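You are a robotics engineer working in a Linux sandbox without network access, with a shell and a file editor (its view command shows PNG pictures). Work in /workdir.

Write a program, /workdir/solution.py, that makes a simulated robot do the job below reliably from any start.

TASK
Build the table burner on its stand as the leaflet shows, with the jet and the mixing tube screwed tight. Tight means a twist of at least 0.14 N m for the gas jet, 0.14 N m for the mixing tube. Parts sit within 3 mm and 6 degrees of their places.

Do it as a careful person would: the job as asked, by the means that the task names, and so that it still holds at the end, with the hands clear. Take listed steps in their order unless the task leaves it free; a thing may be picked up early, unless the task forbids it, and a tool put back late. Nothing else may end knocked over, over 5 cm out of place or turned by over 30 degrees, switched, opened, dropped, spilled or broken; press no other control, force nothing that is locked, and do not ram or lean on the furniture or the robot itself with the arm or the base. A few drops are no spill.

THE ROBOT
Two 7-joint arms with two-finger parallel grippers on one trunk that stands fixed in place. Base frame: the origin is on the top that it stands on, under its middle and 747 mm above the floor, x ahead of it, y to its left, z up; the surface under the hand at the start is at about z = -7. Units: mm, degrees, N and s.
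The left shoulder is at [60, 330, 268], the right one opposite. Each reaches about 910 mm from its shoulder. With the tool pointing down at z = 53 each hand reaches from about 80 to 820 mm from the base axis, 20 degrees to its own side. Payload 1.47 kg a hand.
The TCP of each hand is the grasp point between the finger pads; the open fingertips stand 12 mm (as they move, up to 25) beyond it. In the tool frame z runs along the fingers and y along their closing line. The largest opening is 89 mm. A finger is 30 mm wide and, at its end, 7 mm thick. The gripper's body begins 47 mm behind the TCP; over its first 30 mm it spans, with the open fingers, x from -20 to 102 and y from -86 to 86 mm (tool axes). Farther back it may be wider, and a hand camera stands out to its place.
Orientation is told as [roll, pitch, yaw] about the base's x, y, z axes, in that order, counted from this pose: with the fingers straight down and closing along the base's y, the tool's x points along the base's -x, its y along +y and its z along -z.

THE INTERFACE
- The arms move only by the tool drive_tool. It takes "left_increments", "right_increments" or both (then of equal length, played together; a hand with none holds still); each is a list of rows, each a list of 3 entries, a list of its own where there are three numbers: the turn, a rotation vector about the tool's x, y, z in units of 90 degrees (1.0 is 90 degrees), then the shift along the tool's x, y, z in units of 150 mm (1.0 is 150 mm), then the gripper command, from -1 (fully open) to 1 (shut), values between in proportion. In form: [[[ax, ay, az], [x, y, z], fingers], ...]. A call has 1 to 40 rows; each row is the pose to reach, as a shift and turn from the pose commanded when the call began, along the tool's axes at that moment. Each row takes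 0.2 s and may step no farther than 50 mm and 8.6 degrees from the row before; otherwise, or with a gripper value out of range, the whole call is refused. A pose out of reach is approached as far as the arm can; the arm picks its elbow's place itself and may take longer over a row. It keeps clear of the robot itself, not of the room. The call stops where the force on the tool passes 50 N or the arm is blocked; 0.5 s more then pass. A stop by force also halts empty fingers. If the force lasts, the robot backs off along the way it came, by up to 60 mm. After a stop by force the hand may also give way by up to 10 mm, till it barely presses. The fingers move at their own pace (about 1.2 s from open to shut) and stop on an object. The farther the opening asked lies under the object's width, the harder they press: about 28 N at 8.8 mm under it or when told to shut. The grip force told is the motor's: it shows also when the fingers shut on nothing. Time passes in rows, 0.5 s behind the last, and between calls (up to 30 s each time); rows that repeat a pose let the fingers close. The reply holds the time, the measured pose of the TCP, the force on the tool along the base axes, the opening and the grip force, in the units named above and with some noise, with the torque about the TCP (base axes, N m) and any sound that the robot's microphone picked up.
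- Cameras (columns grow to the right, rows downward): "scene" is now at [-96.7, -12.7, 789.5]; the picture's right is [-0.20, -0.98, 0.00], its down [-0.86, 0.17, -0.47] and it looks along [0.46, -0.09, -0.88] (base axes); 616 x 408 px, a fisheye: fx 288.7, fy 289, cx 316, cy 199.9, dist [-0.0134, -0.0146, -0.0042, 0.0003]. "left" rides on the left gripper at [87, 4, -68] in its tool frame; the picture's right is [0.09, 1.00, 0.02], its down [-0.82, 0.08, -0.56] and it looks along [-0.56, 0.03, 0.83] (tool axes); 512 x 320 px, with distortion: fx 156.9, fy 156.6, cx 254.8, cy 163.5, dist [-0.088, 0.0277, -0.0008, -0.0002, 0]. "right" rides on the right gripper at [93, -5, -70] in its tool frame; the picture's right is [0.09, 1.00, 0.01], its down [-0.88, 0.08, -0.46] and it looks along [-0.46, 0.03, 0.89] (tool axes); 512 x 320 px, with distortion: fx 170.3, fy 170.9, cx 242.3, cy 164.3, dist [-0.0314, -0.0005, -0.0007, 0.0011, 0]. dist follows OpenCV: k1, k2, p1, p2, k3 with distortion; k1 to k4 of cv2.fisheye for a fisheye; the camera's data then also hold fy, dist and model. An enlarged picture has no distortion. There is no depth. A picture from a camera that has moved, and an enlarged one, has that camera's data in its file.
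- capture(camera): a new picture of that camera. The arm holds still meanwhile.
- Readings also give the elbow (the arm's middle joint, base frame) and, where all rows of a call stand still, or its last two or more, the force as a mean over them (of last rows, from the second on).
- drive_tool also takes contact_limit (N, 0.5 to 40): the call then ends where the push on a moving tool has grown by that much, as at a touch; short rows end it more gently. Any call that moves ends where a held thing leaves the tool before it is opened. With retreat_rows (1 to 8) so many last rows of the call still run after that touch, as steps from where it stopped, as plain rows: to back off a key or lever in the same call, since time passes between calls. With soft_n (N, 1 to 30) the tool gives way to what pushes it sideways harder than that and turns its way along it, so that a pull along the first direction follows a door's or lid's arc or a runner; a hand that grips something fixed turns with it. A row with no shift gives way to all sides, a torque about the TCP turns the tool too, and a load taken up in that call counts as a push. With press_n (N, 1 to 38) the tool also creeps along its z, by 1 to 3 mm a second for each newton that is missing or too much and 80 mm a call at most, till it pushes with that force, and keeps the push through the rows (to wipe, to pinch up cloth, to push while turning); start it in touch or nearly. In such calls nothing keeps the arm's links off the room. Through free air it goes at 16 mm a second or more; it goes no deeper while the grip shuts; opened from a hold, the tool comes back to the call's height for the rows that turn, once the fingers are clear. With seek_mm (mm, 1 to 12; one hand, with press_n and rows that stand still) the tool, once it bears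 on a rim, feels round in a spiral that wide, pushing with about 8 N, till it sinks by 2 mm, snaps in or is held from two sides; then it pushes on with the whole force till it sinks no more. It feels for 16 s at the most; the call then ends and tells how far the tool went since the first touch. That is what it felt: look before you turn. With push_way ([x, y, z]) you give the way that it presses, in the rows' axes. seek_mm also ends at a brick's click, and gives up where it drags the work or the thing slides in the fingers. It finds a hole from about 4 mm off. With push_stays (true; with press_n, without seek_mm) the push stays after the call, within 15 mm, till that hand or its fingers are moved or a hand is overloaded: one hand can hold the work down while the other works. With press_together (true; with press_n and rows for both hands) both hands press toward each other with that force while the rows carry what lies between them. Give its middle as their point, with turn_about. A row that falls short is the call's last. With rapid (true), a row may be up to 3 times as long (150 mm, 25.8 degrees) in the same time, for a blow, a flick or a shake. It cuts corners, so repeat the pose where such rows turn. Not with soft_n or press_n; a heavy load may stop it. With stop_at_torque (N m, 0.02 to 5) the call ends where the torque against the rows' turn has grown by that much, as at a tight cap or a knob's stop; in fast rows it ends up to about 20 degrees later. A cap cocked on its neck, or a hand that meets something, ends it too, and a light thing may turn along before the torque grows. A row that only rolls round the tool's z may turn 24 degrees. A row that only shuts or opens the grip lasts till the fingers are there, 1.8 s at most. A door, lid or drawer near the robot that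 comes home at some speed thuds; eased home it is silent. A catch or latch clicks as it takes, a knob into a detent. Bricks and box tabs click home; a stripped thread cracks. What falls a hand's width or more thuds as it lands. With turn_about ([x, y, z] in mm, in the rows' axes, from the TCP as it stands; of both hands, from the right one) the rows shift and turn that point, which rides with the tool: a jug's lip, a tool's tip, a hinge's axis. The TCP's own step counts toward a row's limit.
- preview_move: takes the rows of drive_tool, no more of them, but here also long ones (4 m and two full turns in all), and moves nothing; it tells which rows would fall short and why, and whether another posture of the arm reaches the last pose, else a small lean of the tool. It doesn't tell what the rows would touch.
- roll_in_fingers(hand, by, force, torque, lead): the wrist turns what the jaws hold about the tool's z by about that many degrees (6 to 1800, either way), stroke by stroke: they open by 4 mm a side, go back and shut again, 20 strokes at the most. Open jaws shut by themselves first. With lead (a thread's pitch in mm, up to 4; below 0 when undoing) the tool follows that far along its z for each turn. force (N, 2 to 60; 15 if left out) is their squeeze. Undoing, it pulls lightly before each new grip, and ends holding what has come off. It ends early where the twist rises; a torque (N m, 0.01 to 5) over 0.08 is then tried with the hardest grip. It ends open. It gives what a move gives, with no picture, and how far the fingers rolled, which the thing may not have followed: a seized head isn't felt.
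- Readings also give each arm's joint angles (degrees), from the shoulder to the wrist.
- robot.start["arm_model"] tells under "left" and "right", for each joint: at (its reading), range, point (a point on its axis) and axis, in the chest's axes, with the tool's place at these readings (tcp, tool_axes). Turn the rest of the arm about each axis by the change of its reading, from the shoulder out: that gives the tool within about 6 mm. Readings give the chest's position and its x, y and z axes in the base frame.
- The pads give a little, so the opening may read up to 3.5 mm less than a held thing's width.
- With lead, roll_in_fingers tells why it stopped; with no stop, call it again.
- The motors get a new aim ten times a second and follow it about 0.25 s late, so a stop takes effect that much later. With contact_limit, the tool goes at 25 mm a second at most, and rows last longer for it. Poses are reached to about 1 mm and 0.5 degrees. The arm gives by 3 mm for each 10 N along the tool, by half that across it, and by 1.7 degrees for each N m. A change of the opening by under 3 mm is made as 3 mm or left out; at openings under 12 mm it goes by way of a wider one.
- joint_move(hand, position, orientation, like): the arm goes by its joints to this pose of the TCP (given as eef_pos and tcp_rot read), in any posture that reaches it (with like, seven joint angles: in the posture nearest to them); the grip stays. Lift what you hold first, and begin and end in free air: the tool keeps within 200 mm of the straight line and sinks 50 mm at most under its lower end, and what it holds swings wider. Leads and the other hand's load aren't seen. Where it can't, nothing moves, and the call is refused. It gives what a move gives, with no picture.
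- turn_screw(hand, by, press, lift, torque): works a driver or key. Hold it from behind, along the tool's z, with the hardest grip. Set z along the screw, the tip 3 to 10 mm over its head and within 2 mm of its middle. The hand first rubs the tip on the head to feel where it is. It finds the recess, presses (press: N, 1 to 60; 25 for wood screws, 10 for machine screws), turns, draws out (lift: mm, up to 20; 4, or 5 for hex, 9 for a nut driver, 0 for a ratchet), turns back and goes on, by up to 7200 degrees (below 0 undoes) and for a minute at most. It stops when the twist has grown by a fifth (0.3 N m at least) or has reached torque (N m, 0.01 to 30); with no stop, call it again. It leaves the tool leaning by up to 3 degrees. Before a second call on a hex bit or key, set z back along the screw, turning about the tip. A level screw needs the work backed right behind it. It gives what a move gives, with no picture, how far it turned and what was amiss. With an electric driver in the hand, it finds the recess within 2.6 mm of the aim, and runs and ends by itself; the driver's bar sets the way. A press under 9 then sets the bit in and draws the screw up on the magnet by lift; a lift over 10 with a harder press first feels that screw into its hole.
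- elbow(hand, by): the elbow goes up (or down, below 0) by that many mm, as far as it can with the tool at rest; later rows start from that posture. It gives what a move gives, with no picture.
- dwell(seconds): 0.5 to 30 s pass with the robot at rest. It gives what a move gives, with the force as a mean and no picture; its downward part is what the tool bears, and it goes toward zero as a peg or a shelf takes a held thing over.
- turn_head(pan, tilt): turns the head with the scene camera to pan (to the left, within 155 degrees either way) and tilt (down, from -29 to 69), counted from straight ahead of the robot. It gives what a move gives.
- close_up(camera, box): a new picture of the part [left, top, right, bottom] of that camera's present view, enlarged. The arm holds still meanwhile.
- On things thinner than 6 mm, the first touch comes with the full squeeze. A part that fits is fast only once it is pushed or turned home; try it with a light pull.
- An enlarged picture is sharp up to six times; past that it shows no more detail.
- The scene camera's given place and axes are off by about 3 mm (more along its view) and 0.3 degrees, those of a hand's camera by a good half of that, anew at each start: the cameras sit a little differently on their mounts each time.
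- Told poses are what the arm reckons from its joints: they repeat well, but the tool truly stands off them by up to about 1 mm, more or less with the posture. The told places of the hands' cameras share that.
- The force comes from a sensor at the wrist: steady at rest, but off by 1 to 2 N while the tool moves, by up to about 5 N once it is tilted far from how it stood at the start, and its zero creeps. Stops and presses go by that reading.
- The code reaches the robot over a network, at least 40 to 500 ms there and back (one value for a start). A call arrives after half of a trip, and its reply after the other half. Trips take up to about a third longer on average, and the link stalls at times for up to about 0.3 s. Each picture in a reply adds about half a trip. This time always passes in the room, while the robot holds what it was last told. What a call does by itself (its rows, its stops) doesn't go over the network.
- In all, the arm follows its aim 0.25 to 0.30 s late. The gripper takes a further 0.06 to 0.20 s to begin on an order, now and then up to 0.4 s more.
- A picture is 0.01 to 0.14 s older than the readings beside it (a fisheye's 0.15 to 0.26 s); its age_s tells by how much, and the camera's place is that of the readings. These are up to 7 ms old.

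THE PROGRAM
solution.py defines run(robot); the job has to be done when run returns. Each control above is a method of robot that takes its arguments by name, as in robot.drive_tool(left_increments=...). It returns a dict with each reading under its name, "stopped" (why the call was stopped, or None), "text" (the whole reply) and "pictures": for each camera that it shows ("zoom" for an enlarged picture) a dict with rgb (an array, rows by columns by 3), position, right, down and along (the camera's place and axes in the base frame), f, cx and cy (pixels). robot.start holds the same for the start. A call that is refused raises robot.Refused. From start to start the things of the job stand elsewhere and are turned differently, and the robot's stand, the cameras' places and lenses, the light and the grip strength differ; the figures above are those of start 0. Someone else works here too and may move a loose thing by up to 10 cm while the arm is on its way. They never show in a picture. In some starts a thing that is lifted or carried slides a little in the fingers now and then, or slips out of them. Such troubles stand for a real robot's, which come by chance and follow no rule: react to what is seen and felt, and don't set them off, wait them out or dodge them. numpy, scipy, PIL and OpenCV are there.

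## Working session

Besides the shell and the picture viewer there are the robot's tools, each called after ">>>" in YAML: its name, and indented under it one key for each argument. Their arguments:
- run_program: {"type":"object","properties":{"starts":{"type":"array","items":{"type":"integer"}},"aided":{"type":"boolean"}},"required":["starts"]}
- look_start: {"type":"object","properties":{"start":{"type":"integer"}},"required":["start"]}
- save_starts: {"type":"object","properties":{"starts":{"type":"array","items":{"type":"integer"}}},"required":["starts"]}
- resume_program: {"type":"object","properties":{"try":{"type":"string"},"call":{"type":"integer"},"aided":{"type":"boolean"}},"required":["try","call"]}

Start 0 reads:
time: 0.0
left_eef_pos: [437.6, 236.8, 301.2]
left_tcp_rot: [0.0, 0.0, 0.1]
left_ft_force: [0.0, 0.0, 0.0]
left_torque: [0.0, 0.0, 0.0]
left_grip_width: 88.9
left_grasp_force: 0.0
left_joint angles: [72.3, -28.2, -47.4, 121.8, -20.7, 78.9, -147.2]
left_elbow: [64.0, 444.0, 542.9]
right_eef_pos: [375.4, -110.6, 326.2]
right_tcp_rot: [-0.1, 0.1, 0.0]
right_ft_force: [0.0, 0.0, 0.0]
right_torque: [0.0, 0.0, 0.0]
right_grip_width: 88.9
right_grasp_force: 0.0
right_joint angles: [53.7, -19.2, -15.8, 119.3, -5.3, 79.3, -140.2]
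right_elbow: [43.1, -378.0, 561.0]
chest position: [-0.1, 0.2, 267.9]
chest axes: [[1.0, 0.0001, 0.0], [-0.0001, 1.0, 0.0], [0.0, 0.0, 1.0]]
head pan, tilt: [-11.4, 61.8]
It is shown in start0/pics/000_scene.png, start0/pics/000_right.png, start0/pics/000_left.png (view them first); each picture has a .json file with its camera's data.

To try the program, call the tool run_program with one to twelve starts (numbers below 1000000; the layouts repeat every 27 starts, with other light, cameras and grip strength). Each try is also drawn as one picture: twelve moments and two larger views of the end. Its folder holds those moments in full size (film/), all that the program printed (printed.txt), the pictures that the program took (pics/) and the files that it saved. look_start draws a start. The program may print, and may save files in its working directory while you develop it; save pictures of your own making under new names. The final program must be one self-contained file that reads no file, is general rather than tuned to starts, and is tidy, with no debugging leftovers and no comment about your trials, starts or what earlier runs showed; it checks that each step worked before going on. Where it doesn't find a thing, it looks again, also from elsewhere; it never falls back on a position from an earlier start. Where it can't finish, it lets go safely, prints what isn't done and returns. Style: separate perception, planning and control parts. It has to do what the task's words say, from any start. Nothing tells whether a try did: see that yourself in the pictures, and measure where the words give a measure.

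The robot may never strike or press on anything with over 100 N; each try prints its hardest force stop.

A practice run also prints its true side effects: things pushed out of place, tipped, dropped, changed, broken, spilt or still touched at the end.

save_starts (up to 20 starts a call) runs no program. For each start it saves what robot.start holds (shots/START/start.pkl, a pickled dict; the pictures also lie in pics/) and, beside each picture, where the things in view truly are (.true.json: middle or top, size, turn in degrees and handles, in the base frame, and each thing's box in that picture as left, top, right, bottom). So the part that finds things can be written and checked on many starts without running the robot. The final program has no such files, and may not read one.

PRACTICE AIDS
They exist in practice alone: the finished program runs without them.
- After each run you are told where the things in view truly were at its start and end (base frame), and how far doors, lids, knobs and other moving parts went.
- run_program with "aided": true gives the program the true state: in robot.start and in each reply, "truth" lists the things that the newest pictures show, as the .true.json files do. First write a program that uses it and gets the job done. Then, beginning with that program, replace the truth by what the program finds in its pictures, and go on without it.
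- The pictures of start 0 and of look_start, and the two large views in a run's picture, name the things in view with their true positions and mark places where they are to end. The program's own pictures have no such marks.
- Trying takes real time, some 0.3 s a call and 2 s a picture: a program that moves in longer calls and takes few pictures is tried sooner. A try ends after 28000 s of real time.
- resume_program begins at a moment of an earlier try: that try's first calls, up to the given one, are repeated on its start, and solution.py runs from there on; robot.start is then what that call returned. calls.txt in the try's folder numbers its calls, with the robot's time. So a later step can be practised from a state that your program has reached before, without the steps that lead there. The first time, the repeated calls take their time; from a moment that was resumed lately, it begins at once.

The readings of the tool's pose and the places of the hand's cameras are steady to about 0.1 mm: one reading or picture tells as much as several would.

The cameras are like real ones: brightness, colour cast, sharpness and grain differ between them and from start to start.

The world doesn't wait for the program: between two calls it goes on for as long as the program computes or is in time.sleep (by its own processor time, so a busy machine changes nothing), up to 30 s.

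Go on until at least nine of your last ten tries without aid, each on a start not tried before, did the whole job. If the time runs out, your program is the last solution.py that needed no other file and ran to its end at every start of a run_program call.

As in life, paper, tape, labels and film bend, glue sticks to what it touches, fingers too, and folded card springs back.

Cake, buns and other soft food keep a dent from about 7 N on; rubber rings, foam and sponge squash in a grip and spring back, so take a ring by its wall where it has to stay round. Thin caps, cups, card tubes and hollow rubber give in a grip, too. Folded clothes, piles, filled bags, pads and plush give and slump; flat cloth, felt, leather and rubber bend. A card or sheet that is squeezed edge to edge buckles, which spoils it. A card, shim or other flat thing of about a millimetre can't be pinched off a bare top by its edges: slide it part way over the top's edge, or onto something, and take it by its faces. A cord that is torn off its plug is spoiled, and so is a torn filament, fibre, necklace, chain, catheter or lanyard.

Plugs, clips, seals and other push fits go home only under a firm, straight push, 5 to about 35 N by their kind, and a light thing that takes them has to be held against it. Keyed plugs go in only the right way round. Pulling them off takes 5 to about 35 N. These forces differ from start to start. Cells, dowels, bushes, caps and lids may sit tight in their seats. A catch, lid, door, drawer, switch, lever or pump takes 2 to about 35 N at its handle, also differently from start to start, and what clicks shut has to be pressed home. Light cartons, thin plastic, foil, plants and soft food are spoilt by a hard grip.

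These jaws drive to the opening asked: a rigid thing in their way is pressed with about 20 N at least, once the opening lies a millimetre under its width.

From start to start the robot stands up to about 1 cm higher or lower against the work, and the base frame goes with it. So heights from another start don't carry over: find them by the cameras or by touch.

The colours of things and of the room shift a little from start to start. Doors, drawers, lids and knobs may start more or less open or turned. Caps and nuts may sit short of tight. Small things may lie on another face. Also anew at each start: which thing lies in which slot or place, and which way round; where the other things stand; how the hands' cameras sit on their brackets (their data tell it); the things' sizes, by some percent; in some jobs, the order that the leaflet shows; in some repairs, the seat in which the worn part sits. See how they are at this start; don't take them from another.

```bash
cd /workdir && ls -laR . | head -50 && cat start0/pics/*.json
```

```text
.:
total 16
drwxr-xr-x  4 agent agent 4096 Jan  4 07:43 .
drwxr-xr-x 22 root  root  4096 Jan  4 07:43 ..
drwxr-xr-x  2 agent agent 4096 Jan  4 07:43 pics
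drwxr-xr-x  3 agent agent 4096 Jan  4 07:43 start0

./pics:
total 8
drwxr-xr-x 2 agent agent 4096 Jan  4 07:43 .
drwxr-xr-x 4 agent agent 4096 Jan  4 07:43 ..

./start0:
total 12
drwxr-xr-x 3 agent agent 4096 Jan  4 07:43 .
drwxr-xr-x 4 agent agent 4096 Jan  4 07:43 ..
drwxr-xr-x 2 agent agent 4096 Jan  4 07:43 pics

./start0/pics:
total 856
drwxr-xr-x 2 agent agent   4096 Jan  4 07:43 .
drwxr-xr-x 3 agent agent   4096 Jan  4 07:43 ..
-rw-r--r-- 1 agent agent    275 Jan  1  1970 000_left.json
-rw-r--r-- 1 agent agent 237848 Jan  1  1970 000_left.png
-rw-r--r-- 1 agent agent    277 Jan  1  1970 000_right.json
-rw-r--r-- 1 agent agent 226477 Jan  1  1970 000_right.png
-rw-r--r-- 1 agent agent    273 Jan  1  1970 000_scene.json
-rw-r--r-- 1 agent agent 381369 Jan  1  1970 000_scene.png
{"position": [351.1, 239.6, 367.4], "right": [-0.0888, 0.9959, -0.0174], "down": [0.8211, 0.0831, 0.5647], "along": [0.5639, 0.0358, -0.8251], "f": 156.9, "cx": 254.8, "cy": 163.5, "fy": 156.6, "dist": [-0.088, 0.0277, -0.0008, -0.0002, 0], "model": "radial", "age_s": 0.023}{"position": [281.9, -114.8, 397.7], "right": [-0.0918, 0.9957, -0.0104], "down": [0.8849, 0.0864, 0.4577], "along": [0.4566, 0.0328, -0.8891], "f": 170.3, "cx": 242.3, "cy": 164.3, "fy": 170.9, "dist": [-0.0314, -0.0005, -0.0007, 0.0011, 0], "model": "radial", "age_s": 0.029}{"position": [-96.7, -12.7, 789.5], "right": [-0.1971, -0.9804, 0.0], "down": [-0.8636, 0.1736, -0.4733], "along": [0.464, -0.0933, -0.8809], "f": 288.7, "cx": 316.0, "cy": 199.9, "fy": 289.0, "dist": [-0.0134, -0.0146, -0.0042, 0.0003], "model": "fisheye", "age_s": 0.193}
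```

View /workdir/start0/pics/000_scene.png

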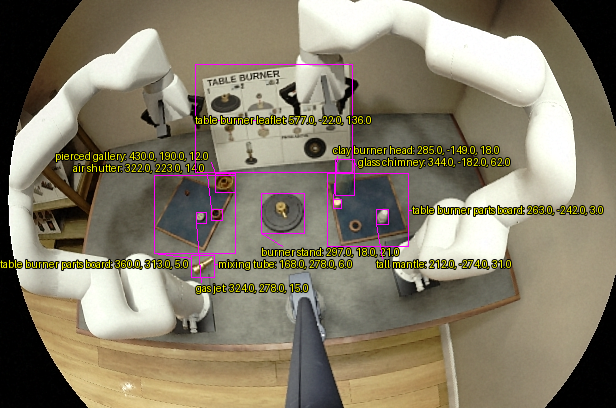

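View /workdir/start0/pics/000_right.png

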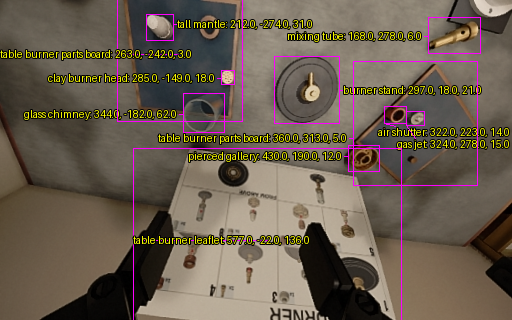

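View /workdir/start0/pics/000_left.png

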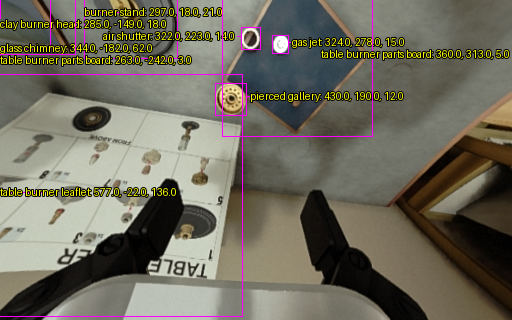

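>>> save_starts:
  starts: [0,1,2,3,4,5,6,7,8,9,10,11,12,13,14,15,16,17,18,19]

```text
shots/0: start.pkl, pics/000_scene.true.json, pics/000_right.true.json, pics/000_left.true.json
shots/1: start.pkl, pics/000_scene.true.json, pics/000_right.true.json, pics/000_left.true.json
shots/2: start.pkl, pics/000_scene.true.json, pics/000_right.true.json, pics/000_left.true.json
shots/3: start.pkl, pics/000_scene.true.json, pics/000_right.true.json, pics/000_left.true.json
shots/4: start.pkl, pics/000_scene.true.json, pics/000_right.true.json, pics/000_left.true.json
shots/5: start.pkl, pics/000_scene.true.json, pics/000_right.true.json, pics/000_left.true.json
shots/6: start.pkl, pics/000_scene.true.json, pics/000_right.true.json, pics/000_left.true.json
shots/7: start.pkl, pics/000_scene.true.json, pics/000_right.true.json, pics/000_left.true.json
shots/8: start.pkl, pics/000_scene.true.json, pics/000_right.true.json, pics/000_left.true.json
shots/9: start.pkl, pics/000_scene.true.json, pics/000_right.true.json, pics/000_left.true.json
shots/10: start.pkl, pics/000_scene.true.json, pics/000_right.true.json, pics/000_left.true.json
shots/11: start.pkl, pics/000_scene.true.json, pics/000_right.true.json, pics/000_left.true.json
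shots/12: start.pkl, pics/000_scene.true.json, pics/000_right.true.json, pics/000_left.true.json
shots/13: start.pkl, pics/000_scene.true.json, pics/000_right.true.json, pics/000_left.true.json
shots/14: start.pkl, pics/000_scene.true.json, pics/000_right.true.json, pics/000_left.true.json
shots/15: start.pkl, pics/000_scene.true.json, pics/000_right.true.json, pics/000_left.true.json
shots/16: start.pkl, pics/000_scene.true.json, pics/000_right.true.json, pics/000_left.true.json
shots/17: start.pkl, pics/000_scene.true.json, pics/000_right.true.json, pics/000_left.true.json
shots/18: start.pkl, pics/000_scene.true.json, pics/000_right.true.json, pics/000_left.true.json
shots/19: start.pkl, pics/000_scene.true.json, pics/000_right.true.json, pics/000_left.true.json
```

```bash
cd /workdir && ls shots/0 shots/0/pics; cat shots/0/pics/*scene*.true.json; nproc; free -g; python3 -c "import cv2, scipy, numpy; print(cv2.__version__, scipy.__version__, numpy.__version__)"; pip list 2>/dev/null
```

```text
shots/0:
pics
start.pkl

shots/0/pics:
000_left.json
000_left.png
000_left.true.json
000_right.json
000_right.png
000_right.true.json
000_scene.json
000_scene.png
000_scene.true.json
{"time_s": 0.0, "things": [{"name": "burner stand", "centre": [297.0, 18.0, 21.0], "size": [132.0, 132.0, 55.0], "yaw": 103.0, "tilt": 0, "foot_top_z": [-7.0, 49.0], "box": [261, 193, 304, 233]}, {"name": "air shutter", "centre": [322.0, 223.0, 14.0], "size": [31.0, 31.0, 21.0], "yaw": -93.0, "tilt": 0, "foot_top_z": [4.0, 25.0], "box": [211, 209, 222, 220]}, {"name": "pierced gallery", "centre": [430.0, 190.0, 12.0], "size": [62.0, 62.0, 38.0], "yaw": -142.0, "tilt": 0, "foot_top_z": [-7.0, 31.0], "box": [215, 173, 235, 192]}, {"name": "clay burner head", "centre": [285.0, -149.0, 18.0], "size":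 [23.0, 23.0, 28.0], "yaw": -117.0, "tilt": 0, "foot_top_z": [4.0, 31.0], "box": [333, 199, 341, 208]}, {"name": "tall mantle", "centre": [212.0, -274.0, 31.0], "size": [32.0, 32.0, 55.0], "yaw": -31.0, "tilt": 0, "foot_top_z": [4.0, 59.0], "box": [376, 209, 388, 224]}, {"name": "glass chimney", "centre": [344.0, -182.0, 62.0], "size": [53.0, 53.0, 117.0], "yaw": -96.0, "tilt": 0, "foot_top_z": [4.0, 121.0], "box": [335, 159, 354, 195]}, {"name": "gas jet", "centre": [324.0, 278.0, 15.0], "size": [28.0, 28.0, 22.0], "yaw": 174.0, "tilt": 0, "foot_top_z": [4.0, 26.0], "box": [196, 212, 206, 223]}, {"name": "mixing tube", "centre": [168.0, 278.0, 6.0], "size": [32.0, 32.0, 67.0], "yaw": 32.0, "tilt": 98, "foot_top_z": [-19.0, 32.0], "box": [191, 255, 214, 277]}, {"name": "table burner parts board", "centre": [360.0, 313.0, 5.0], "size": [213.0, 213.0, 23.0], "yaw": -120.0, "tilt": 0, "foot_top_z": [-7.0, 17.0], "box": [154, 175, 235, 253]}, {"name": "table burner leaflet", "centre": [577.0, -22.0, 136.0], "size": [452.0, 207.0, 286.0], "yaw": -95.0, "tilt": 0, "foot_top_z": [-7.0, 279.0], "box": [195, 64, 352, 172]}, {"name": "table burner parts board", "centre": [263.0, -242.0, 3.0], "size": [213.0, 213.0, 19.0], "yaw": -91.0, "tilt": 0, "foot_top_z": [-7.0, 12.0], "box": [327, 173, 408, 246]}]}2
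               total        used        free      shared  buff/cache   available
Mem:               3           0           3           0           0           3
Swap:              0           0           0
4.12.0 1.16.1 2.3.5
```

>>> save_starts:
  starts: [20,21,22,23,24,25,26,27,28,29,30,31,32,33,34,35,36,37,38,39]

```text
shots/20: start.pkl, pics/000_scene.true.json, pics/000_right.true.json, pics/000_left.true.json
shots/21: start.pkl, pics/000_scene.true.json, pics/000_right.true.json, pics/000_left.true.json
shots/22: start.pkl, pics/000_scene.true.json, pics/000_right.true.json, pics/000_left.true.json
shots/23: start.pkl, pics/000_scene.true.json, pics/000_right.true.json, pics/000_left.true.json
shots/24: start.pkl, pics/000_scene.true.json, pics/000_right.true.json, pics/000_left.true.json
shots/25: start.pkl, pics/000_scene.true.json, pics/000_right.true.json, pics/000_left.true.json
shots/26: start.pkl, pics/000_scene.true.json, pics/000_right.true.json, pics/000_left.true.json
shots/27: start.pkl, pics/000_scene.true.json, pics/000_right.true.json, pics/000_left.true.json
shots/28: start.pkl, pics/000_scene.true.json, pics/000_right.true.json, pics/000_left.true.json
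shots/29: start.pkl, pics/000_scene.true.json, pics/000_right.true.json, pics/000_left.true.json
shots/30: start.pkl, pics/000_scene.true.json, pics/000_right.true.json, pics/000_left.true.json
shots/31: start.pkl, pics/000_scene.true.json, pics/000_right.true.json, pics/000_left.true.json
shots/32: start.pkl, pics/000_scene.true.json, pics/000_right.true.json, pics/000_left.true.json
shots/33: start.pkl, pics/000_scene.true.json, pics/000_right.true.json, pics/000_left.true.json
shots/34: start.pkl, pics/000_scene.true.json, pics/000_right.true.json, pics/000_left.true.json
shots/35: start.pkl, pics/000_scene.true.json, pics/000_right.true.json, pics/000_left.true.json
shots/36: start.pkl, pics/000_scene.true.json, pics/000_right.true.json, pics/000_left.true.json
shots/37: start.pkl, pics/000_scene.true.json, pics/000_right.true.json, pics/000_left.true.json
shots/38: start.pkl, pics/000_scene.true.json, pics/000_right.true.json, pics/000_left.true.json
shots/39: start.pkl, pics/000_scene.true.json, pics/000_right.true.json, pics/000_left.true.json
```

```bash
cd /workdir && cat > show.py <<'E'
import json,sys,pickle
for s in range(0,30):
    T={}
    for c in ['scene','left','right']:
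        for t in json.load(open(f'shots/{s}/pics/000_{c}.true.json'))['things']:
            T[(t['name'],tuple(t['centre']))]=t
    print('---',s)
    for k in sorted(T):
        t=T[k]; print('  ',t['name'],[int(v) for v in t['centre']],[int(v) for v in t['size']],int(t['yaw']),t['tilt'],t['foot_top_z'], {a:b for a,b in t.items() if a not in ('name','centre','size','yaw','tilt','foot_top_z','box')} or '')
E
python3 show.py | head -130; python3 -c "
import pickle
d=pickle.load(open('shots/0/start.pkl','rb'))
for k,v in d.items():
    if k!='pictures': print(k,repr(v))
for k,v in d['pictures'].items(): print(k,{a:(b if a!='rgb' else b.shape) for a,b in v.items()})
"
```

```text
--- 0
   air shutter [322, 223, 14] [31, 31, 21] -93 0 [4.0, 25.0] 
   burner stand [297, 18, 21] [132, 132, 55] 103 0 [-7.0, 49.0] 
   clay burner head [285, -149, 18] [23, 23, 28] -117 0 [4.0, 31.0] 
   gas jet [324, 278, 15] [28, 28, 22] 174 0 [4.0, 26.0] 
   glass chimney [344, -182, 62] [53, 53, 117] -96 0 [4.0, 121.0] 
   mixing tube [168, 278, 6] [32, 32, 67] 32 98 [-19.0, 32.0] 
   pierced gallery [430, 190, 12] [62, 62, 38] -142 0 [-7.0, 31.0] 
   table burner leaflet [577, -22, 136] [452, 207, 286] -95 0 [-7.0, 279.0] 
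   table burner parts board [263, -242, 3] [213, 213, 19] -91 0 [-7.0, 12.0] 
   table burner parts board [360, 313, 5] [213, 213, 23] -120 0 [-7.0, 17.0] 
   tall mantle [212, -274, 31] [32, 32, 55] -31 0 [4.0, 59.0] 
--- 1
   air shutter [346, 78, 7] [31, 31, 21] 0 0 [-4.0, 17.0] 
   burner stand [287, -107, 23] [129, 129, 54] -163 0 [-4.0, 50.0] 
   clay burner head [348, -447, 20] [23, 23, 27] 2 0 [7.0, 33.0] 
   gas jet [273, 133, 17] [27, 27, 22] -64 0 [7.0, 28.0] 
   glass chimney [407, -292, 64] [51, 51, 114] 97 0 [7.0, 121.0] 
   mixing tube [435, 261, 17] [31, 31, 65] 52 102 [-9.0, 43.0] 
   pierced gallery [430, 346, 18] [60, 60, 37] 73 45 [-21.0, 56.0] 
   table burner leaflet [608, -93, 127] [413, 189, 261] -93 0 [-4.0, 257.0] 
   table burner parts board [334, -357, 5] [208, 208, 19] -74 0 [-4.0, 15.0] 
   table burner parts board [338, 219, 8] [208, 208, 23] -90 0 [-4.0, 19.0] 
   tall mantle [319, -373, 33] [31, 31, 54] 175 0 [7.0, 60.0] 
--- 2
   air shutter [232, 170, 13] [31, 31, 21] -32 0 [2.0, 23.0] 
   burner stand [277, -6, 19] [129, 129, 54] -58 0 [-8.0, 46.0] 
   clay burner head [368, -276, 16] [23, 23, 27] -160 0 [2.0, 29.0] 
   gas jet [315, 190, 13] [27, 27, 22] 34 0 [2.0, 24.0] 
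   glass chimney [398, -353, 59] [52, 52, 114] 43 0 [2.0, 117.0] 
   mixing tube [370, 314, 15] [31, 31, 66] -79 98 [-5.0, 35.0] 
   pierced gallery [273, 276, 21] [60, 60, 37] -148 0 [2.0, 40.0] 
   table burner leaflet [566, -83, 132] [444, 204, 281] -93 0 [-8.0, 272.0] 
   table burner parts board [281, 262, 3] [208, 208, 23] -89 0 [-8.0, 15.0] 
   table burner parts board [312, -330, 1] [208, 208, 19] -78 0 [-8.0, 10.0] 
   tall mantle [272, -250, 29] [31, 31, 54] -13 0 [2.0, 56.0] 
--- 3
   air shutter [286, 189, 19] [30, 30, 20] -83 0 [9.0, 29.0] 
   burner stand [372, -128, 25] [125, 125, 53] -34 0 [-1.0, 51.0] 
   clay burner head [336, -381, 22] [22, 22, 26] -95 0 [9.0, 35.0] 
   gas jet [264, 101, 9] [26, 26, 21] -171 0 [-1.0, 20.0] 
   glass chimney [441, -408, 65] [50, 50, 111] 39 0 [9.0, 120.0] 
   mixing tube [361, 122, 19] [30, 30, 64] -155 102 [-6.0, 44.0] 
   pierced gallery [382, 287, 27] [59, 59, 36] 40 0 [9.0, 45.0] 
   table burner leaflet [591, -21, 134] [427, 196, 270] -77 0 [-1.0, 269.0] 
   table burner parts board [303, 220, 10] [202, 202, 22] -96 0 [-1.0, 21.0] 
   table burner parts board [363, -354, 8] [202, 202, 18] -86 0 [-1.0, 17.0] 
   tall mantle [278, -441, 35] [30, 30, 53] -177 0 [9.0, 62.0] 
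--- 4
   air shutter [273, 108, 10] [29, 29, 19] 126 0 [0.0, 19.0] 
   burner stand [265, -71, 25] [121, 121, 51] 141 0 [0.0, 50.0] 
   clay burner head [257, -309, 22] [21, 21, 25] 81 0 [10.0, 35.0] 
   gas jet [199, 102, 10] [25, 25, 20] 38 0 [0.0, 20.0] 
   glass chimney [368, -303, 63] [48, 48, 107] -20 0 [10.0, 117.0] 
   mixing tube [338, 157, 20] [29, 29, 61] -128 79 [-1.0, 41.0] 
   pierced gallery [264, 251, 27] [56, 56, 35] -136 0 [10.0, 45.0] 
   table burner leaflet [528, -74, 133] [423, 194, 267] -88 0 [0.0, 267.0] 
   table burner parts board [251, 259, 11] [194, 194, 21] -92 0 [0.0, 21.0] 
   table burner parts board [303, -328, 9] [194, 194, 18] -80 0 [0.0, 17.0] 
   tall mantle [272, -269, 35] [29, 29, 51] -101 0 [10.0, 60.0] 
--- 5
   air shutter [293, 68, 10] [31, 31, 21] -159 0 [0.0, 21.0] 
   burner stand [306, -38, 27] [129, 129, 54] 164 0 [0.0, 54.0] 
   clay burner head [385, -280, 13] [23, 23, 27] -152 0 [0.0, 27.0] 
   gas jet [275, 157, 21] [27, 27, 22] -164 0 [10.0, 32.0] 
   glass chimney [371, -438, 68] [52, 52, 115] -67 0 [10.0, 125.0] 
   mixing tube [178, 171, 18] [31, 31, 66] -178 86 [0.0, 36.0] 
   pierced gallery [328, 285, 29] [60, 60, 37] -101 0 [10.0, 48.0] 
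   table burner leaflet [569, -71, 136] [430, 197, 272] -89 0 [0.0, 271.0] 
   table burner parts board [293, -400, 9] [208, 208, 19] -71 0 [0.0, 19.0] 
   table burner parts board [294, 194, 11] [208, 208, 23] -85 0 [0.0, 23.0] 
   tall mantle [282, -354, 37] [31, 31, 54] 65 0 [10.0, 65.0] 
--- 6
   air shutter [303, 161, 20] [30, 30, 20] 16 0 [10.0, 30.0] 
   burner stand [336, -37, 26] [126, 126, 53] -132 0 [0.0, 52.0] 
   clay burner head [379, -339, 23] [22, 22, 26] 74 0 [10.0, 36.0] 
   gas jet [332, 86, 10] [26, 26, 21] 10 0 [0.0, 21.0] 
   glass chimney [537, -336, 24] [50, 50, 112] 87 90 [-11.0, 59.0] 
   mixing tube [246, 114, 17] [30, 30, 64] -79 109 [-11.0, 45.0] 
   pierced gallery [313, 330, 28] [59, 59, 37] 20 0 [10.0, 46.0] 
   table burner leaflet [601, -11, 137] [434, 199, 274] -85 0 [0.0, 274.0] 
   table burner parts board [313, 233, 11] [203, 203, 22] -86 0 [0.0, 22.0] 
   table burner parts board [352, -344, 9] [203, 203, 18] -89 0 [0.0, 18.0] 
   tall mantle [268, -309, 36] [30, 30, 53] -107 0 [10.0, 63.0] 
--- 7
   air shutter [258, 375, 11] [30, 30, 20] 0 0 [1.0, 21.0] 
   burner stand [270, 43, 17] [127, 127, 53] 0 0 [-9.0, 44.0] 
   clay burner head [356, -106, 14] [23, 23, 27] -8 0 [1.0, 28.0] 
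   gas jet [320, 255, 1] [27, 27, 21] -157 0 [-9.0, 12.0] 
   glass chimney [345, -196, 57] [51, 51, 113] 166 0 [1.0, 114.0] 
   mixing tube [217, 331, 13] [31, 31, 64] 59 98 [-6.0, 33.0] 
   pierced gallery [377, 377, 19] [59, 59, 37] -134 0 [1.0, 38.0] 
   table burner leaflet [587, 15, 113] [388, 178, 245] -87 0 [-9.0, 236.0] 
   table burner parts board [303, 389, 2] [205, 205, 23] -89 0 [-9.0, 13.0] 
   table burner parts board [318, -199, 0] [205, 205, 18] -87 0 [-9.0, 9.0] 
   tall mantle [300, -287, 28] [31, 31, 53] 92 0 [1.0, 54.0] 
--- 8
   air shutter [291, 208, 18] [28, 28, 19] -145 0 [9.0, 28.0] 
   burner stand [343, -63, 24] [120, 120, 50] 161 0 [-1.0, 49.0] 
   clay burner head [455, -213, 11] [21, 21, 25] 83 0 [-1.0, 24.0] 
   gas jet [281, 157, 19] [25, 25, 20] 169 0 [9.0, 29.0] 
   glass chimney [437, -342, 62] [48, 48, 106] -88 0 [9.0, 115.0] 
   mixing tube [473, 291, 11] [29, 29, 61] -142 98 [-14.0, 35.0] 
   pierced gallery [382, 337, 26] [56, 56, 35] 19 0 [9.0, 43.0] 
   table burner leaflet [613, -22, 135] [431, 198, 272] -84 0 [-1.0, 271.0] 
   table burner parts board [321, 240, 10] [193, 193, 21] -82 0 [-1.0, 20.0] 
   table burner parts board [386, -356, 8] [193, 193, 17] -91 0 [-1.0, 16.0] 
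   tall mantle [412, -421, 34] [29, 29, 50] 54 0 [9.0, 59.0] 
--- 9
   air shutter [227, 161, 11] [30, 30, 20] 116 0 [1.0, 21.0] 
   burner stand [219, -54, 17] [125, 125, 52] 164 0 [-9.0, 43.0] 
   clay burner head [318, -326, 14] [22, 22, 26] 18 0 [1.0, 27.0] 
   gas jet [282, 148, 11] [26, 26, 21] 75 0 [1.0, 22.0] 
   glass chimney [269, -483, 56] [50, 50, 111] 154 0 [1.0, 112.0] 
   mixing tube [356, 159, 11] [30, 30, 64] -27 101 [-13.0, 35.0] 
   pierced gallery [304, 298, 19] [59, 59, 36] 79 0 [1.0, 37.0] 
   table burner leaflet [527, 8, 129] [437, 200, 276] -84 0 [-9.0, 267.0] 
   table burner parts board [256, 222, 2] [202, 202, 22] -87 0 [-9.0, 13.0] 
   table burner parts board [306, -408, 0] [202, 202, 18] -82 0 [-9.0, 9.0] 
   tall mantle [403, -409, 27] [30, 30, 52] -62 0 [1.0, 53.0] 
--- 10
   air shutter [254, 182, 18] [31, 31, 21] -49 0 [8.0, 29.0] 
   burner stand [280, -2, 25] [131, 131, 55] 79 0 [-3.0, 52.0] 
   clay burner head [317, -196, 22] [23, 23, 28] 138 0 [8.0, 35.0] 
   gas jet [274, 234, 19] [28, 28, 22] -117 0 [8.0, 30.0] 
   glass chimney [532, -299, 23] [53, 53, 117] 92 90 [-10.0, 57.0] 
   mixing tube [292, 330, 21] [32, 32, 67] -76 98 [0.0, 41.0] 
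   pierced gallery [399, 244, 27] [61, 61, 38] -88 0 [8.0, 46.0] 
   table burner leaflet [580, -19, 137] [443, 203, 280] -87 0 [-3.0, 277.0] 
   table burner parts board [309, 273, 9] [212, 212, 23] -86 0 [-3.0, 20.0] 
stopped None
text 'time: 0.0\nleft_eef_pos: [437.6, 236.8, 301.2]\nleft_tcp_rot: [0.0, 0.0, 0.1]\nleft_ft_force: [0.0, 0.0, 0.0]\nleft_torque: [0.0, 0.0, 0.0]\nleft_grip_width: 88.9\nleft_grasp_force: 0.0\nleft_joint angles: [72.3, -28.2, -47.4, 121.8, -20.7, 78.9, -147.2]\nleft_elbow: [64.0, 444.0, 542.9]\nright_eef_pos: [375.4, -110.6, 326.2]\nright_tcp_rot: [-0.1, 0.1, 0.0]\nright_ft_force: [0.0, 0.0, 0.0]\nright_torque: [0.0, 0.0, 0.0]\nright_grip_width: 88.9\nright_grasp_force: 0.0\nright_joint angles: [53.7, -19.2, -15.8, 119.3, -5.3, 79.3, -140.2]\nright_elbow: [43.1, -378.0, 561.0]\nchest position: [-0.1, 0.2, 267.9]\nchest axes: [[1.0, 0.0001, 0.0], [-0.0001, 1.0, 0.0], [0.0, 0.0, 1.0]]\nhead pan, tilt: [-11.4, 61.8]'
time 0.0
left_eef_pos [437.6, 236.8, 301.2]
left_tcp_rot [0.0, 0.0, 0.1]
left_ft_force [0.0, 0.0, 0.0]
left_torque [0.0, 0.0, 0.0]
left_grip_width 88.9
left_grasp_force 0.0
left_joint angles [72.3, -28.2, -47.4, 121.8, -20.7, 78.9, -147.2]
left_elbow [64.0, 444.0, 542.9]
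right_eef_pos [375.4, -110.6, 326.2]
right_tcp_rot [-0.1, 0.1, 0.0]
right_ft_force [0.0, 0.0, 0.0]
right_torque [0.0, 0.0, 0.0]
right_grip_width 88.9
right_grasp_force 0.0
right_joint angles [53.7, -19.2, -15.8, 119.3, -5.3, 79.3, -140.2]
right_elbow [43.1, -378.0, 561.0]
chest position [-0.1, 0.2, 267.9]
chest axes [[1.0, 0.0001, 0.0], [-0.0001, 1.0, 0.0], [0.0, 0.0, 1.0]]
head pan, tilt [-11.4, 61.8]
arm_model {'left': {'at': [72.28, -28.16, -47.43, 121.82, -20.74, 78.87, -147.24], 'range': [[-175.0, 175.0], [-116.0, 118.0], [-175.0, 175.0], [-3.0, 181.0], [-175.0, 175.0], [-95.0, 178.0], [-175.0, 175.0]], 'point': [[60.0, 330.0, 0.0], [60.0, 330.0, 0.0], [17.9, 461.7, 258.4], [64.3, 443.7, 275.1], [373.8, 277.9, 279.9], [373.8, 277.9, 279.9], [437.7, 236.9, 182.9]], 'axis': [[0.0, 0.0, -1.0], [0.9526, 0.3043, 0.0], [0.1436, -0.4496, -0.8816], [0.4469, 0.8243, -0.3475], [-0.826, 0.5294, 0.1936], [0.5396, 0.8419, -0.0002], [0.0006, -0.0002, 1.0]], 'slides': [False, False, False, False, False, False, False], 'tcp': [437.7, 236.9, 33.1], 'tool_axes': [[-1.0, -0.0018, 0.0006], [-0.0018, 1.0, 0.0002], [-0.0006, 0.0002, -1.0]]}, 'right': {'at': [53.72, -19.2, -15.8, 119.33, -5.25, 79.33, -140.22], 'range': [[-175.0, 175.0], [-116.0, 118.0], [-175.0, 175.0], [-3.0, 181.0], [-175.0, 175.0], [-95.0, 178.0], [-175.0, 175.0]], 'point': [[60.0, -330.0, 0.0], [60.0, -330.0, 0.0], [3.0, -407.7, 276.7], [42.7, -377.7, 293.4], [317.1, -158.8, 305.2], [317.1, -158.8, 305.2], [375.5, -110.4, 208.1]], 'axis': [[0.0, 0.0, 1.0], [-0.8061, 0.5917, 0.0], [-0.1946, -0.2651, 0.9444], [-0.6235, 0.7767, 0.0896], [0.7555, 0.628, -0.1868], [-0.6393, 0.769, -0.0004], [-0.001, -0.0014, -1.0]], 'slides': [False, False, False, False, False, False, False], 'tcp': [375.3, -110.6, 58.3], 'tool_axes': [[-1.0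, 0.0008, 0.001], [0.0008, 1.0, -0.0014], [-0.001, -0.0014, -1.0]]}}
scene {'position': array([-96.7, -12.7, 789.5]), 'right': array([-0.1971, -0.9804,  0.    ]), 'down': array([-0.8636,  0.1736, -0.4733]), 'along': array([ 0.464 , -0.0933, -0.8809]), 'f': 288.7, 'cx': 316.0, 'cy': 199.9, 'fy': 289.0, 'dist': array([-0.0134, -0.0146, -0.0042,  0.0003]), 'model': 'fisheye', 'age_s': 0.193, 'rgb': (408, 616, 3)}
right {'position': array([ 281.9, -114.8,  397.7]), 'right': array([-0.0918,  0.9957, -0.0104]), 'down': array([0.8849, 0.0864, 0.4577]), 'along': array([ 0.4566,  0.0328, -0.8891]), 'f': 170.3, 'cx': 242.3, 'cy': 164.3, 'fy': 170.9, 'dist': array([-0.0314, -0.0005, -0.0007,  0.0011,  0.    ]), 'model': 'radial', 'age_s': 0.029, 'rgb': (320, 512, 3)}
left {'position': array([351.1, 239.6, 367.4]), 'right': array([-0.0888,  0.9959, -0.0174]), 'down': array([0.8211, 0.0831, 0.5647]), 'along': array([ 0.5639,  0.0358, -0.8251]), 'f': 156.9, 'cx': 254.8, 'cy': 163.5, 'fy': 156.6, 'dist': array([-0.088 ,  0.0277, -0.0008, -0.0002,  0.    ]), 'model': 'radial', 'age_s': 0.023, 'rgb': (320, 512, 3)}Traceback (most recent call last):
  File "/workdir/show.py", line 9, in <module>
    t=T[k]; print('  ',t['name'],[int(v) for v in t['centre']],[int(v) for v in t['size']],int(t['yaw']),t['tilt'],t['foot_top_z'], {a:b for a,b in t.items() if a not in ('name','centre','size','yaw','tilt','foot_top_z','box')} or '')
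            ~~~~~^^^^^^^^^^^^^^^^^^^^^^^^^^^^^^^^^^^^^^^^^^^^^^^^^^^^^^^^^^^^^^^^^^^^^^^^^^^^^^^^^^^^^^^^^^^^^^^^^^^^^^^^^^^^^^^^^^^^^^^^^^^^^^^^^^^^^^^^^^^^^^^^^^^^^^^^^^^^^^^^^^^^^^^^^^^^^^^^^^^^^^^^^^^^^^^^^^^^^^^^^^^^^^^^^^^^^^^^^
BrokenPipeError: [Errno 32] Broken pipe
```

```bash
cd /workdir && cat > show2.py <<'E'
import json,sys,pickle,collections
A=collections.defaultdict(list)
for s in range(0,40):
    T={}
    for c in ['scene','left','right']:
        for t in json.load(open(f'shots/{s}/pics/000_{c}.true.json'))['things']:
            T[(t['name'],tuple(t['centre']))]=t
    for k in sorted(T):
        t=T[k]; A[t['name']].append((s,t))
for n in A:
    if 'board' in n: continue
    print('==',n,len(A[n]))
    print(' | '.join(f"{s}:{[int(v) for v in t['centre']]} y{int(t['yaw'])} t{t['tilt']}".replace(', ',',') for s,t in A[n]))
E
python3 show2.py
python3 - <<'E'
from PIL import Image
for k,ss in enumerate([range(0,9),range(9,18),range(18,27)]):
    W=Image.new('RGB',(3*620,3*400))
    for i,s in enumerate(ss):
        im=Image.open(f'/workdir/shots/{s}/pics/000_scene.png').crop((130,70,502,310)).resize((620,400),Image.LANCZOS)
        W.paste(im,((i%3)*620,(i//3)*400))
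    W.save(f'/workdir/pics/m{k}.png')
E
```

```text
== air shutter 40
0:[322,223,14] y-93 t0 | 1:[346,78,7] y0 t0 | 2:[232,170,13] y-32 t0 | 3:[286,189,19] y-83 t0 | 4:[273,108,10] y126 t0 | 5:[293,68,10] y-159 t0 | 6:[303,161,20] y16 t0 | 7:[258,375,11] y0 t0 | 8:[291,208,18] y-145 t0 | 9:[227,161,11] y116 t0 | 10:[254,182,18] y-49 t0 | 11:[301,288,14] y-35 t0 | 12:[239,133,5] y-95 t0 | 13:[360,265,13] y59 t0 | 14:[359,153,15] y-126 t0 | 15:[307,88,4] y-102 t0 | 16:[368,240,13] y-28 t0 | 17:[335,337,18] y-66 t0 | 18:[185,226,4] y76 t0 | 19:[304,261,17] y80 t0 | 20:[238,175,7] y-113 t0 | 21:[334,103,8] y-86 t0 | 22:[325,258,20] y102 t0 | 23:[346,63,3] y41 t0 | 24:[255,138,7] y-1 t0 | 25:[207,296,15] y146 t0 | 26:[391,186,13] y-104 t0 | 27:[322,223,14] y-93 t0 | 28:[346,78,7] y0 t0 | 29:[232,170,13] y-32 t0 | 30:[286,189,19] y-83 t0 | 31:[273,108,10] y126 t0 | 32:[293,68,10] y-159 t0 | 33:[303,161,20] y16 t0 | 34:[258,375,11] y0 t0 | 35:[291,208,18] y-145 t0 | 36:[227,161,11] y116 t0 | 37:[254,182,18] y-49 t0 | 38:[301,288,14] y-35 t0 | 39:[239,133,5] y-95 t0
== burner stand 40
0:[297,18,21] y103 t0 | 1:[287,-107,23] y-163 t0 | 2:[277,-6,19] y-58 t0 | 3:[372,-128,25] y-34 t0 | 4:[265,-71,25] y141 t0 | 5:[306,-38,27] y164 t0 | 6:[336,-37,26] y-132 t0 | 7:[270,43,17] y0 t0 | 8:[343,-63,24] y161 t0 | 9:[219,-54,17] y164 t0 | 10:[280,-2,25] y79 t0 | 11:[308,82,21] y-133 t0 | 12:[315,-16,21] y-129 t0 | 13:[322,26,19] y-87 t0 | 14:[334,-41,22] y89 t0 | 15:[265,-3,20] y91 t0 | 16:[260,-64,19] y64 t0 | 17:[314,75,24] y117 t0 | 18:[186,111,20] y166 t0 | 19:[314,-39,23] y39 t0 | 20:[253,10,23] y-60 t0 | 21:[297,-72,25] y-62 t0 | 22:[234,-6,27] y127 t0 | 23:[373,-86,20] y-32 t0 | 24:[286,-50,23] y153 t0 | 25:[251,21,20] y-40 t0 | 26:[380,42,19] y45 t0 | 27:[297,18,21] y103 t0 | 28:[287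,-107,23] y-163 t0 | 29:[277,-6,19] y-58 t0 | 30:[372,-128,25] y-34 t0 | 31:[265,-71,25] y141 t0 | 32:[306,-38,27] y164 t0 | 33:[336,-38,26] y-132 t0 | 34:[270,43,17] y0 t0 | 35:[343,-63,24] y161 t0 | 36:[219,-54,17] y164 t0 | 37:[280,-2,25] y79 t0 | 38:[308,82,21] y-133 t0 | 39:[315,-17,21] y-129 t0
== clay burner head 40
0:[285,-149,18] y-117 t0 | 1:[348,-447,20] y2 t0 | 2:[368,-276,16] y-160 t0 | 3:[336,-381,22] y-95 t0 | 4:[257,-309,22] y81 t0 | 5:[385,-280,13] y-152 t0 | 6:[379,-339,23] y74 t0 | 7:[356,-106,14] y-8 t0 | 8:[455,-213,11] y83 t0 | 9:[318,-326,14] y18 t0 | 10:[317,-196,22] y138 t0 | 11:[245,-141,7] y66 t0 | 12:[313,-231,18] y2 t0 | 13:[199,-133,4] y-88 t90 | 14:[329,-242,18] y-5 t0 | 15:[358,-392,17] y-11 t0 | 16:[307,-234,16] y-143 t0 | 17:[367,-274,21] y-136 t0 | 18:[275,-185,17] y32 t0 | 19:[390,-231,20] y17 t0 | 20:[241,-335,20] y-80 t0 | 21:[240,-294,22] y-5 t0 | 22:[172,-187,23] y16 t0 | 23:[277,-341,17] y123 t0 | 24:[165,-201,10] y-150 t0 | 25:[273,-222,17] y29 t0 | 26:[257,-313,16] y-128 t0 | 27:[285,-149,18] y-117 t0 | 28:[348,-447,20] y2 t0 | 29:[368,-276,16] y-160 t0 | 30:[336,-381,22] y-95 t0 | 31:[257,-309,22] y81 t0 | 32:[385,-280,13] y-152 t0 | 33:[379,-339,23] y74 t0 | 34:[356,-106,14] y-8 t0 | 35:[455,-213,11] y83 t0 | 36:[318,-326,14] y18 t0 | 37:[317,-196,22] y138 t0 | 38:[245,-141,7] y66 t0 | 39:[313,-231,18] y2 t0
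== gas jet 40
0:[324,278,15] y174 t0 | 1:[273,133,17] y-64 t0 | 2:[315,190,13] y34 t0 | 3:[264,101,9] y-171 t0 | 4:[199,102,10] y38 t0 | 5:[275,157,21] y-164 t0 | 6:[332,86,10] y10 t0 | 7:[320,255,1] y-157 t0 | 8:[281,157,19] y169 t0 | 9:[282,148,11] y75 t0 | 10:[274,234,19] y-117 t0 | 11:[268,214,4] y-54 t0 | 12:[348,213,15] y-52 t0 | 13:[305,255,14] y141 t0 | 14:[288,148,16] y-72 t0 | 15:[246,159,14] y46 t0 | 16:[351,119,4] y118 t0 | 17:[346,204,9] y-38 t0 | 18:[206,301,14] y90 t0 | 19:[259,177,8] y150 t0 | 20:[258,241,18] y89 t0 | 21:[228,155,19] y141 t0 | 22:[279,212,21] y-108 t0 | 23:[285,185,14] y127 t0 | 24:[332,255,17] y0 t0 | 25:[232,208,6] y34 t0 | 26:[321,211,13] y-111 t0 | 27:[324,278,15] y174 t0 | 28:[273,133,17] y-64 t0 | 29:[316,190,13] y34 t0 | 30:[264,101,9] y-171 t0 | 31:[199,102,10] y38 t0 | 32:[275,157,21] y-164 t0 | 33:[332,86,10] y10 t0 | 34:[320,255,1] y-157 t0 | 35:[281,157,19] y169 t0 | 36:[282,148,11] y75 t0 | 37:[274,234,19] y-117 t0 | 38:[268,214,4] y-54 t0 | 39:[348,213,15] y-52 t0
== glass chimney 40
0:[344,-182,62] y-96 t0 | 1:[407,-292,64] y97 t0 | 2:[398,-353,59] y43 t0 | 3:[441,-408,65] y39 t0 | 4:[368,-303,63] y-20 t0 | 5:[371,-438,68] y-67 t0 | 6:[537,-336,24] y87 t90 | 7:[345,-196,57] y166 t0 | 8:[437,-342,62] y-88 t0 | 9:[269,-483,56] y154 t0 | 10:[532,-299,23] y92 t90 | 11:[346,-90,62] y-74 t0 | 12:[393,-272,59] y13 t0 | 13:[337,-143,56] y47 t0 | 14:[419,-345,63] y-121 t0 | 15:[386,-260,49] y-27 t0 | 16:[139,-161,17] y-130 t90 | 17:[368,-165,60] y-169 t0 | 18:[359,-223,61] y-74 t0 | 19:[388,-64,22] y-25 t90 | 20:[335,-300,61] y-19 t0 | 21:[393,-221,67] y-1 t0 | 22:[301,-216,69] y-26 t0 | 23:[389,-293,62] y2 t0 | 24:[286,-344,62] y173 t0 | 25:[324,-205,57] y-88 t0 | 26:[314,-177,59] y-51 t0 | 27:[344,-182,62] y-96 t0 | 28:[407,-292,64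] y97 t0 | 29:[398,-353,59] y43 t0 | 30:[441,-408,65] y39 t0 | 31:[368,-303,63] y-20 t0 | 32:[371,-438,68] y-67 t0 | 33:[537,-336,24] y87 t90 | 34:[345,-196,57] y166 t0 | 35:[437,-342,62] y-88 t0 | 36:[269,-483,56] y154 t0 | 37:[532,-299,23] y92 t90 | 38:[346,-90,62] y-74 t0 | 39:[393,-272,59] y13 t0
== mixing tube 40
0:[168,278,6] y32 t98 | 1:[435,261,17] y52 t102 | 2:[370,314,15] y-79 t98 | 3:[361,122,19] y-155 t102 | 4:[338,157,20] y-128 t79 | 5:[178,171,18] y-178 t86 | 6:[246,114,17] y-79 t109 | 7:[217,331,13] y59 t98 | 8:[473,291,11] y-142 t98 | 9:[356,159,11] y-27 t101 | 10:[292,330,21] y-76 t98 | 11:[384,445,15] y179 t90 | 12:[303,368,16] y121 t99 | 13:[369,427,6] y-138 t98 | 14:[407,143,17] y-82 t99 | 15:[346,241,16] y13 t98 | 16:[482,183,10] y57 t87 | 17:[313,410,20] y55 t98 | 18:[419,432,6] y-43 t98 | 19:[392,252,19] y-140 t98 | 20:[401,407,9] y53 t98 | 21:[373,147,9] y-107 t98 | 22:[294,378,22] y109 t98 | 23:[445,195,11] y-35 t109 | 24:[435,288,19] y71 t98 | 25:[374,418,7] y4 t98 | 26:[373,293,15] y-167 t98 | 27:[168,278,6] y32 t98 | 28:[435,261,17] y52 t102 | 29:[371,314,15] y-79 t98 | 30:[361,122,19] y-155 t102 | 31:[338,157,20] y-128 t79 | 32:[178,171,18] y-178 t86 | 33:[246,114,17] y-79 t109 | 34:[217,331,13] y59 t98 | 35:[473,291,11] y-142 t98 | 36:[356,159,11] y-27 t101 | 37:[292,330,21] y-76 t98 | 38:[383,445,15] y179 t90 | 39:[303,368,16] y121 t99
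== pierced gallery 40
0:[430,190,12] y-142 t0 | 1:[430,346,18] y73 t45 | 2:[273,276,21] y-148 t0 | 3:[382,287,27] y40 t0 | 4:[264,251,27] y-136 t0 | 5:[328,285,29] y-101 t0 | 6:[313,330,28] y20 t0 | 7:[377,377,19] y-134 t0 | 8:[382,337,26] y19 t0 | 9:[304,298,19] y79 t0 | 10:[399,244,27] y-88 t0 | 11:[295,447,23] y68 t0 | 12:[389,365,22] y-67 t0 | 13:[459,267,14] y117 t45 | 14:[408,242,24] y55 t0 | 15:[292,321,15] y-42 t45 | 16:[320,305,21] y-50 t0 | 17:[430,342,25] y76 t0 | 18:[344,308,22] y-28 t0 | 19:[361,337,25] y52 t0 | 20:[337,369,25] y-64 t0 | 21:[363,354,27] y-157 t0 | 22:[405,414,29] y133 t0 | 23:[419,138,22] y39 t0 | 24:[407,218,25] y98 t0 | 25:[238,385,22] y30 t0 | 26:[496,281,21] y-53 t0 | 27:[430,190,12] y-142 t0 | 28:[430,346,18] y73 t45 | 29:[273,276,21] y-148 t0 | 30:[382,287,27] y40 t0 | 31:[264,251,27] y-136 t0 | 32:[328,285,29] y-101 t0 | 33:[313,330,28] y20 t0 | 34:[377,377,19] y-134 t0 | 35:[382,337,26] y19 t0 | 36:[304,298,19] y79 t0 | 37:[399,244,27] y-88 t0 | 38:[294,447,23] y68 t0 | 39:[389,365,22] y-67 t0
== table burner leaflet 40
0:[577,-22,136] y-95 t0 | 1:[608,-93,127] y-93 t0 | 2:[566,-83,132] y-93 t0 | 3:[591,-21,134] y-77 t0 | 4:[528,-74,133] y-88 t0 | 5:[569,-71,136] y-89 t0 | 6:[601,-11,137] y-85 t0 | 7:[587,15,113] y-87 t0 | 8:[613,-22,135] y-84 t0 | 9:[527,8,129] y-84 t0 | 10:[580,-19,137] y-87 t0 | 11:[596,69,124] y-83 t0 | 12:[594,-60,120] y-85 t0 | 13:[611,3,138] y-91 t0 | 14:[595,-3,121] y-84 t0 | 15:[535,-76,128] y-90 t0 | 16:[597,-49,123] y-93 t0 | 17:[586,26,127] y-95 t0 | 18:[524,127,133] y-85 t0 | 19:[587,3,136] y-88 t0 | 20:[506,-34,130] y-100 t0 | 21:[551,-39,122] y-88 t0 | 22:[534,-68,128] y-93 t0 | 23:[644,-80,115] y-84 t0 | 24:[527,-74,126] y-96 t0 | 25:[512,80,135] y-87 t0 | 26:[609,-21,127] y-99 t0 | 27:[577,-22,136] y-95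 t0 | 28:[608,-93,127] y-93 t0 | 29:[566,-83,132] y-93 t0 | 30:[591,-21,134] y-77 t0 | 31:[528,-74,133] y-88 t0 | 32:[569,-71,136] y-89 t0 | 33:[601,-12,137] y-85 t0 | 34:[587,15,113] y-87 t0 | 35:[613,-22,135] y-84 t0 | 36:[527,8,129] y-84 t0 | 37:[580,-19,137] y-87 t0 | 38:[596,69,124] y-83 t0 | 39:[594,-60,120] y-85 t0
== tall mantle 40
0:[212,-274,31] y-31 t0 | 1:[319,-373,33] y175 t0 | 2:[272,-250,29] y-13 t0 | 3:[278,-441,35] y-177 t0 | 4:[272,-269,35] y-101 t0 | 5:[282,-354,37] y65 t0 | 6:[268,-309,36] y-107 t0 | 7:[300,-287,28] y92 t0 | 8:[412,-421,34] y54 t0 | 9:[403,-409,27] y-62 t0 | 10:[383,-219,35] y12 t0 | 11:[396,-246,31] y132 t0 | 12:[376,-365,30] y-133 t0 | 13:[366,-232,28] y-130 t0 | 14:[398,-251,32] y-6 t0 | 15:[320,-336,30] y1 t0 | 16:[427,-306,19] y-10 t0 | 17:[330,-324,33] y-18 t0 | 18:[254,-99,31] y107 t0 | 19:[277,-334,32] y151 t0 | 20:[206,-194,33] y161 t0 | 21:[305,-324,36] y-128 t0 | 22:[206,-299,37] y-151 t0 | 23:[453,-378,31] y-24 t0 | 24:[209,-252,33] y90 t0 | 25:[288,-141,30] y42 t0 | 26:[325,-344,29] y-114 t0 | 27:[212,-274,31] y-31 t0 | 28:[319,-373,33] y175 t0 | 29:[272,-250,29] y-13 t0 | 30:[278,-441,35] y-177 t0 | 31:[272,-269,35] y-101 t0 | 32:[282,-354,37] y65 t0 | 33:[268,-310,36] y-107 t0 | 34:[300,-287,28] y92 t0 | 35:[412,-421,34] y54 t0 | 36:[403,-409,27] y-62 t0 | 37:[383,-219,35] y12 t0 | 38:[396,-246,31] y132 t0 | 39:[376,-365,30] y-133 t0
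```

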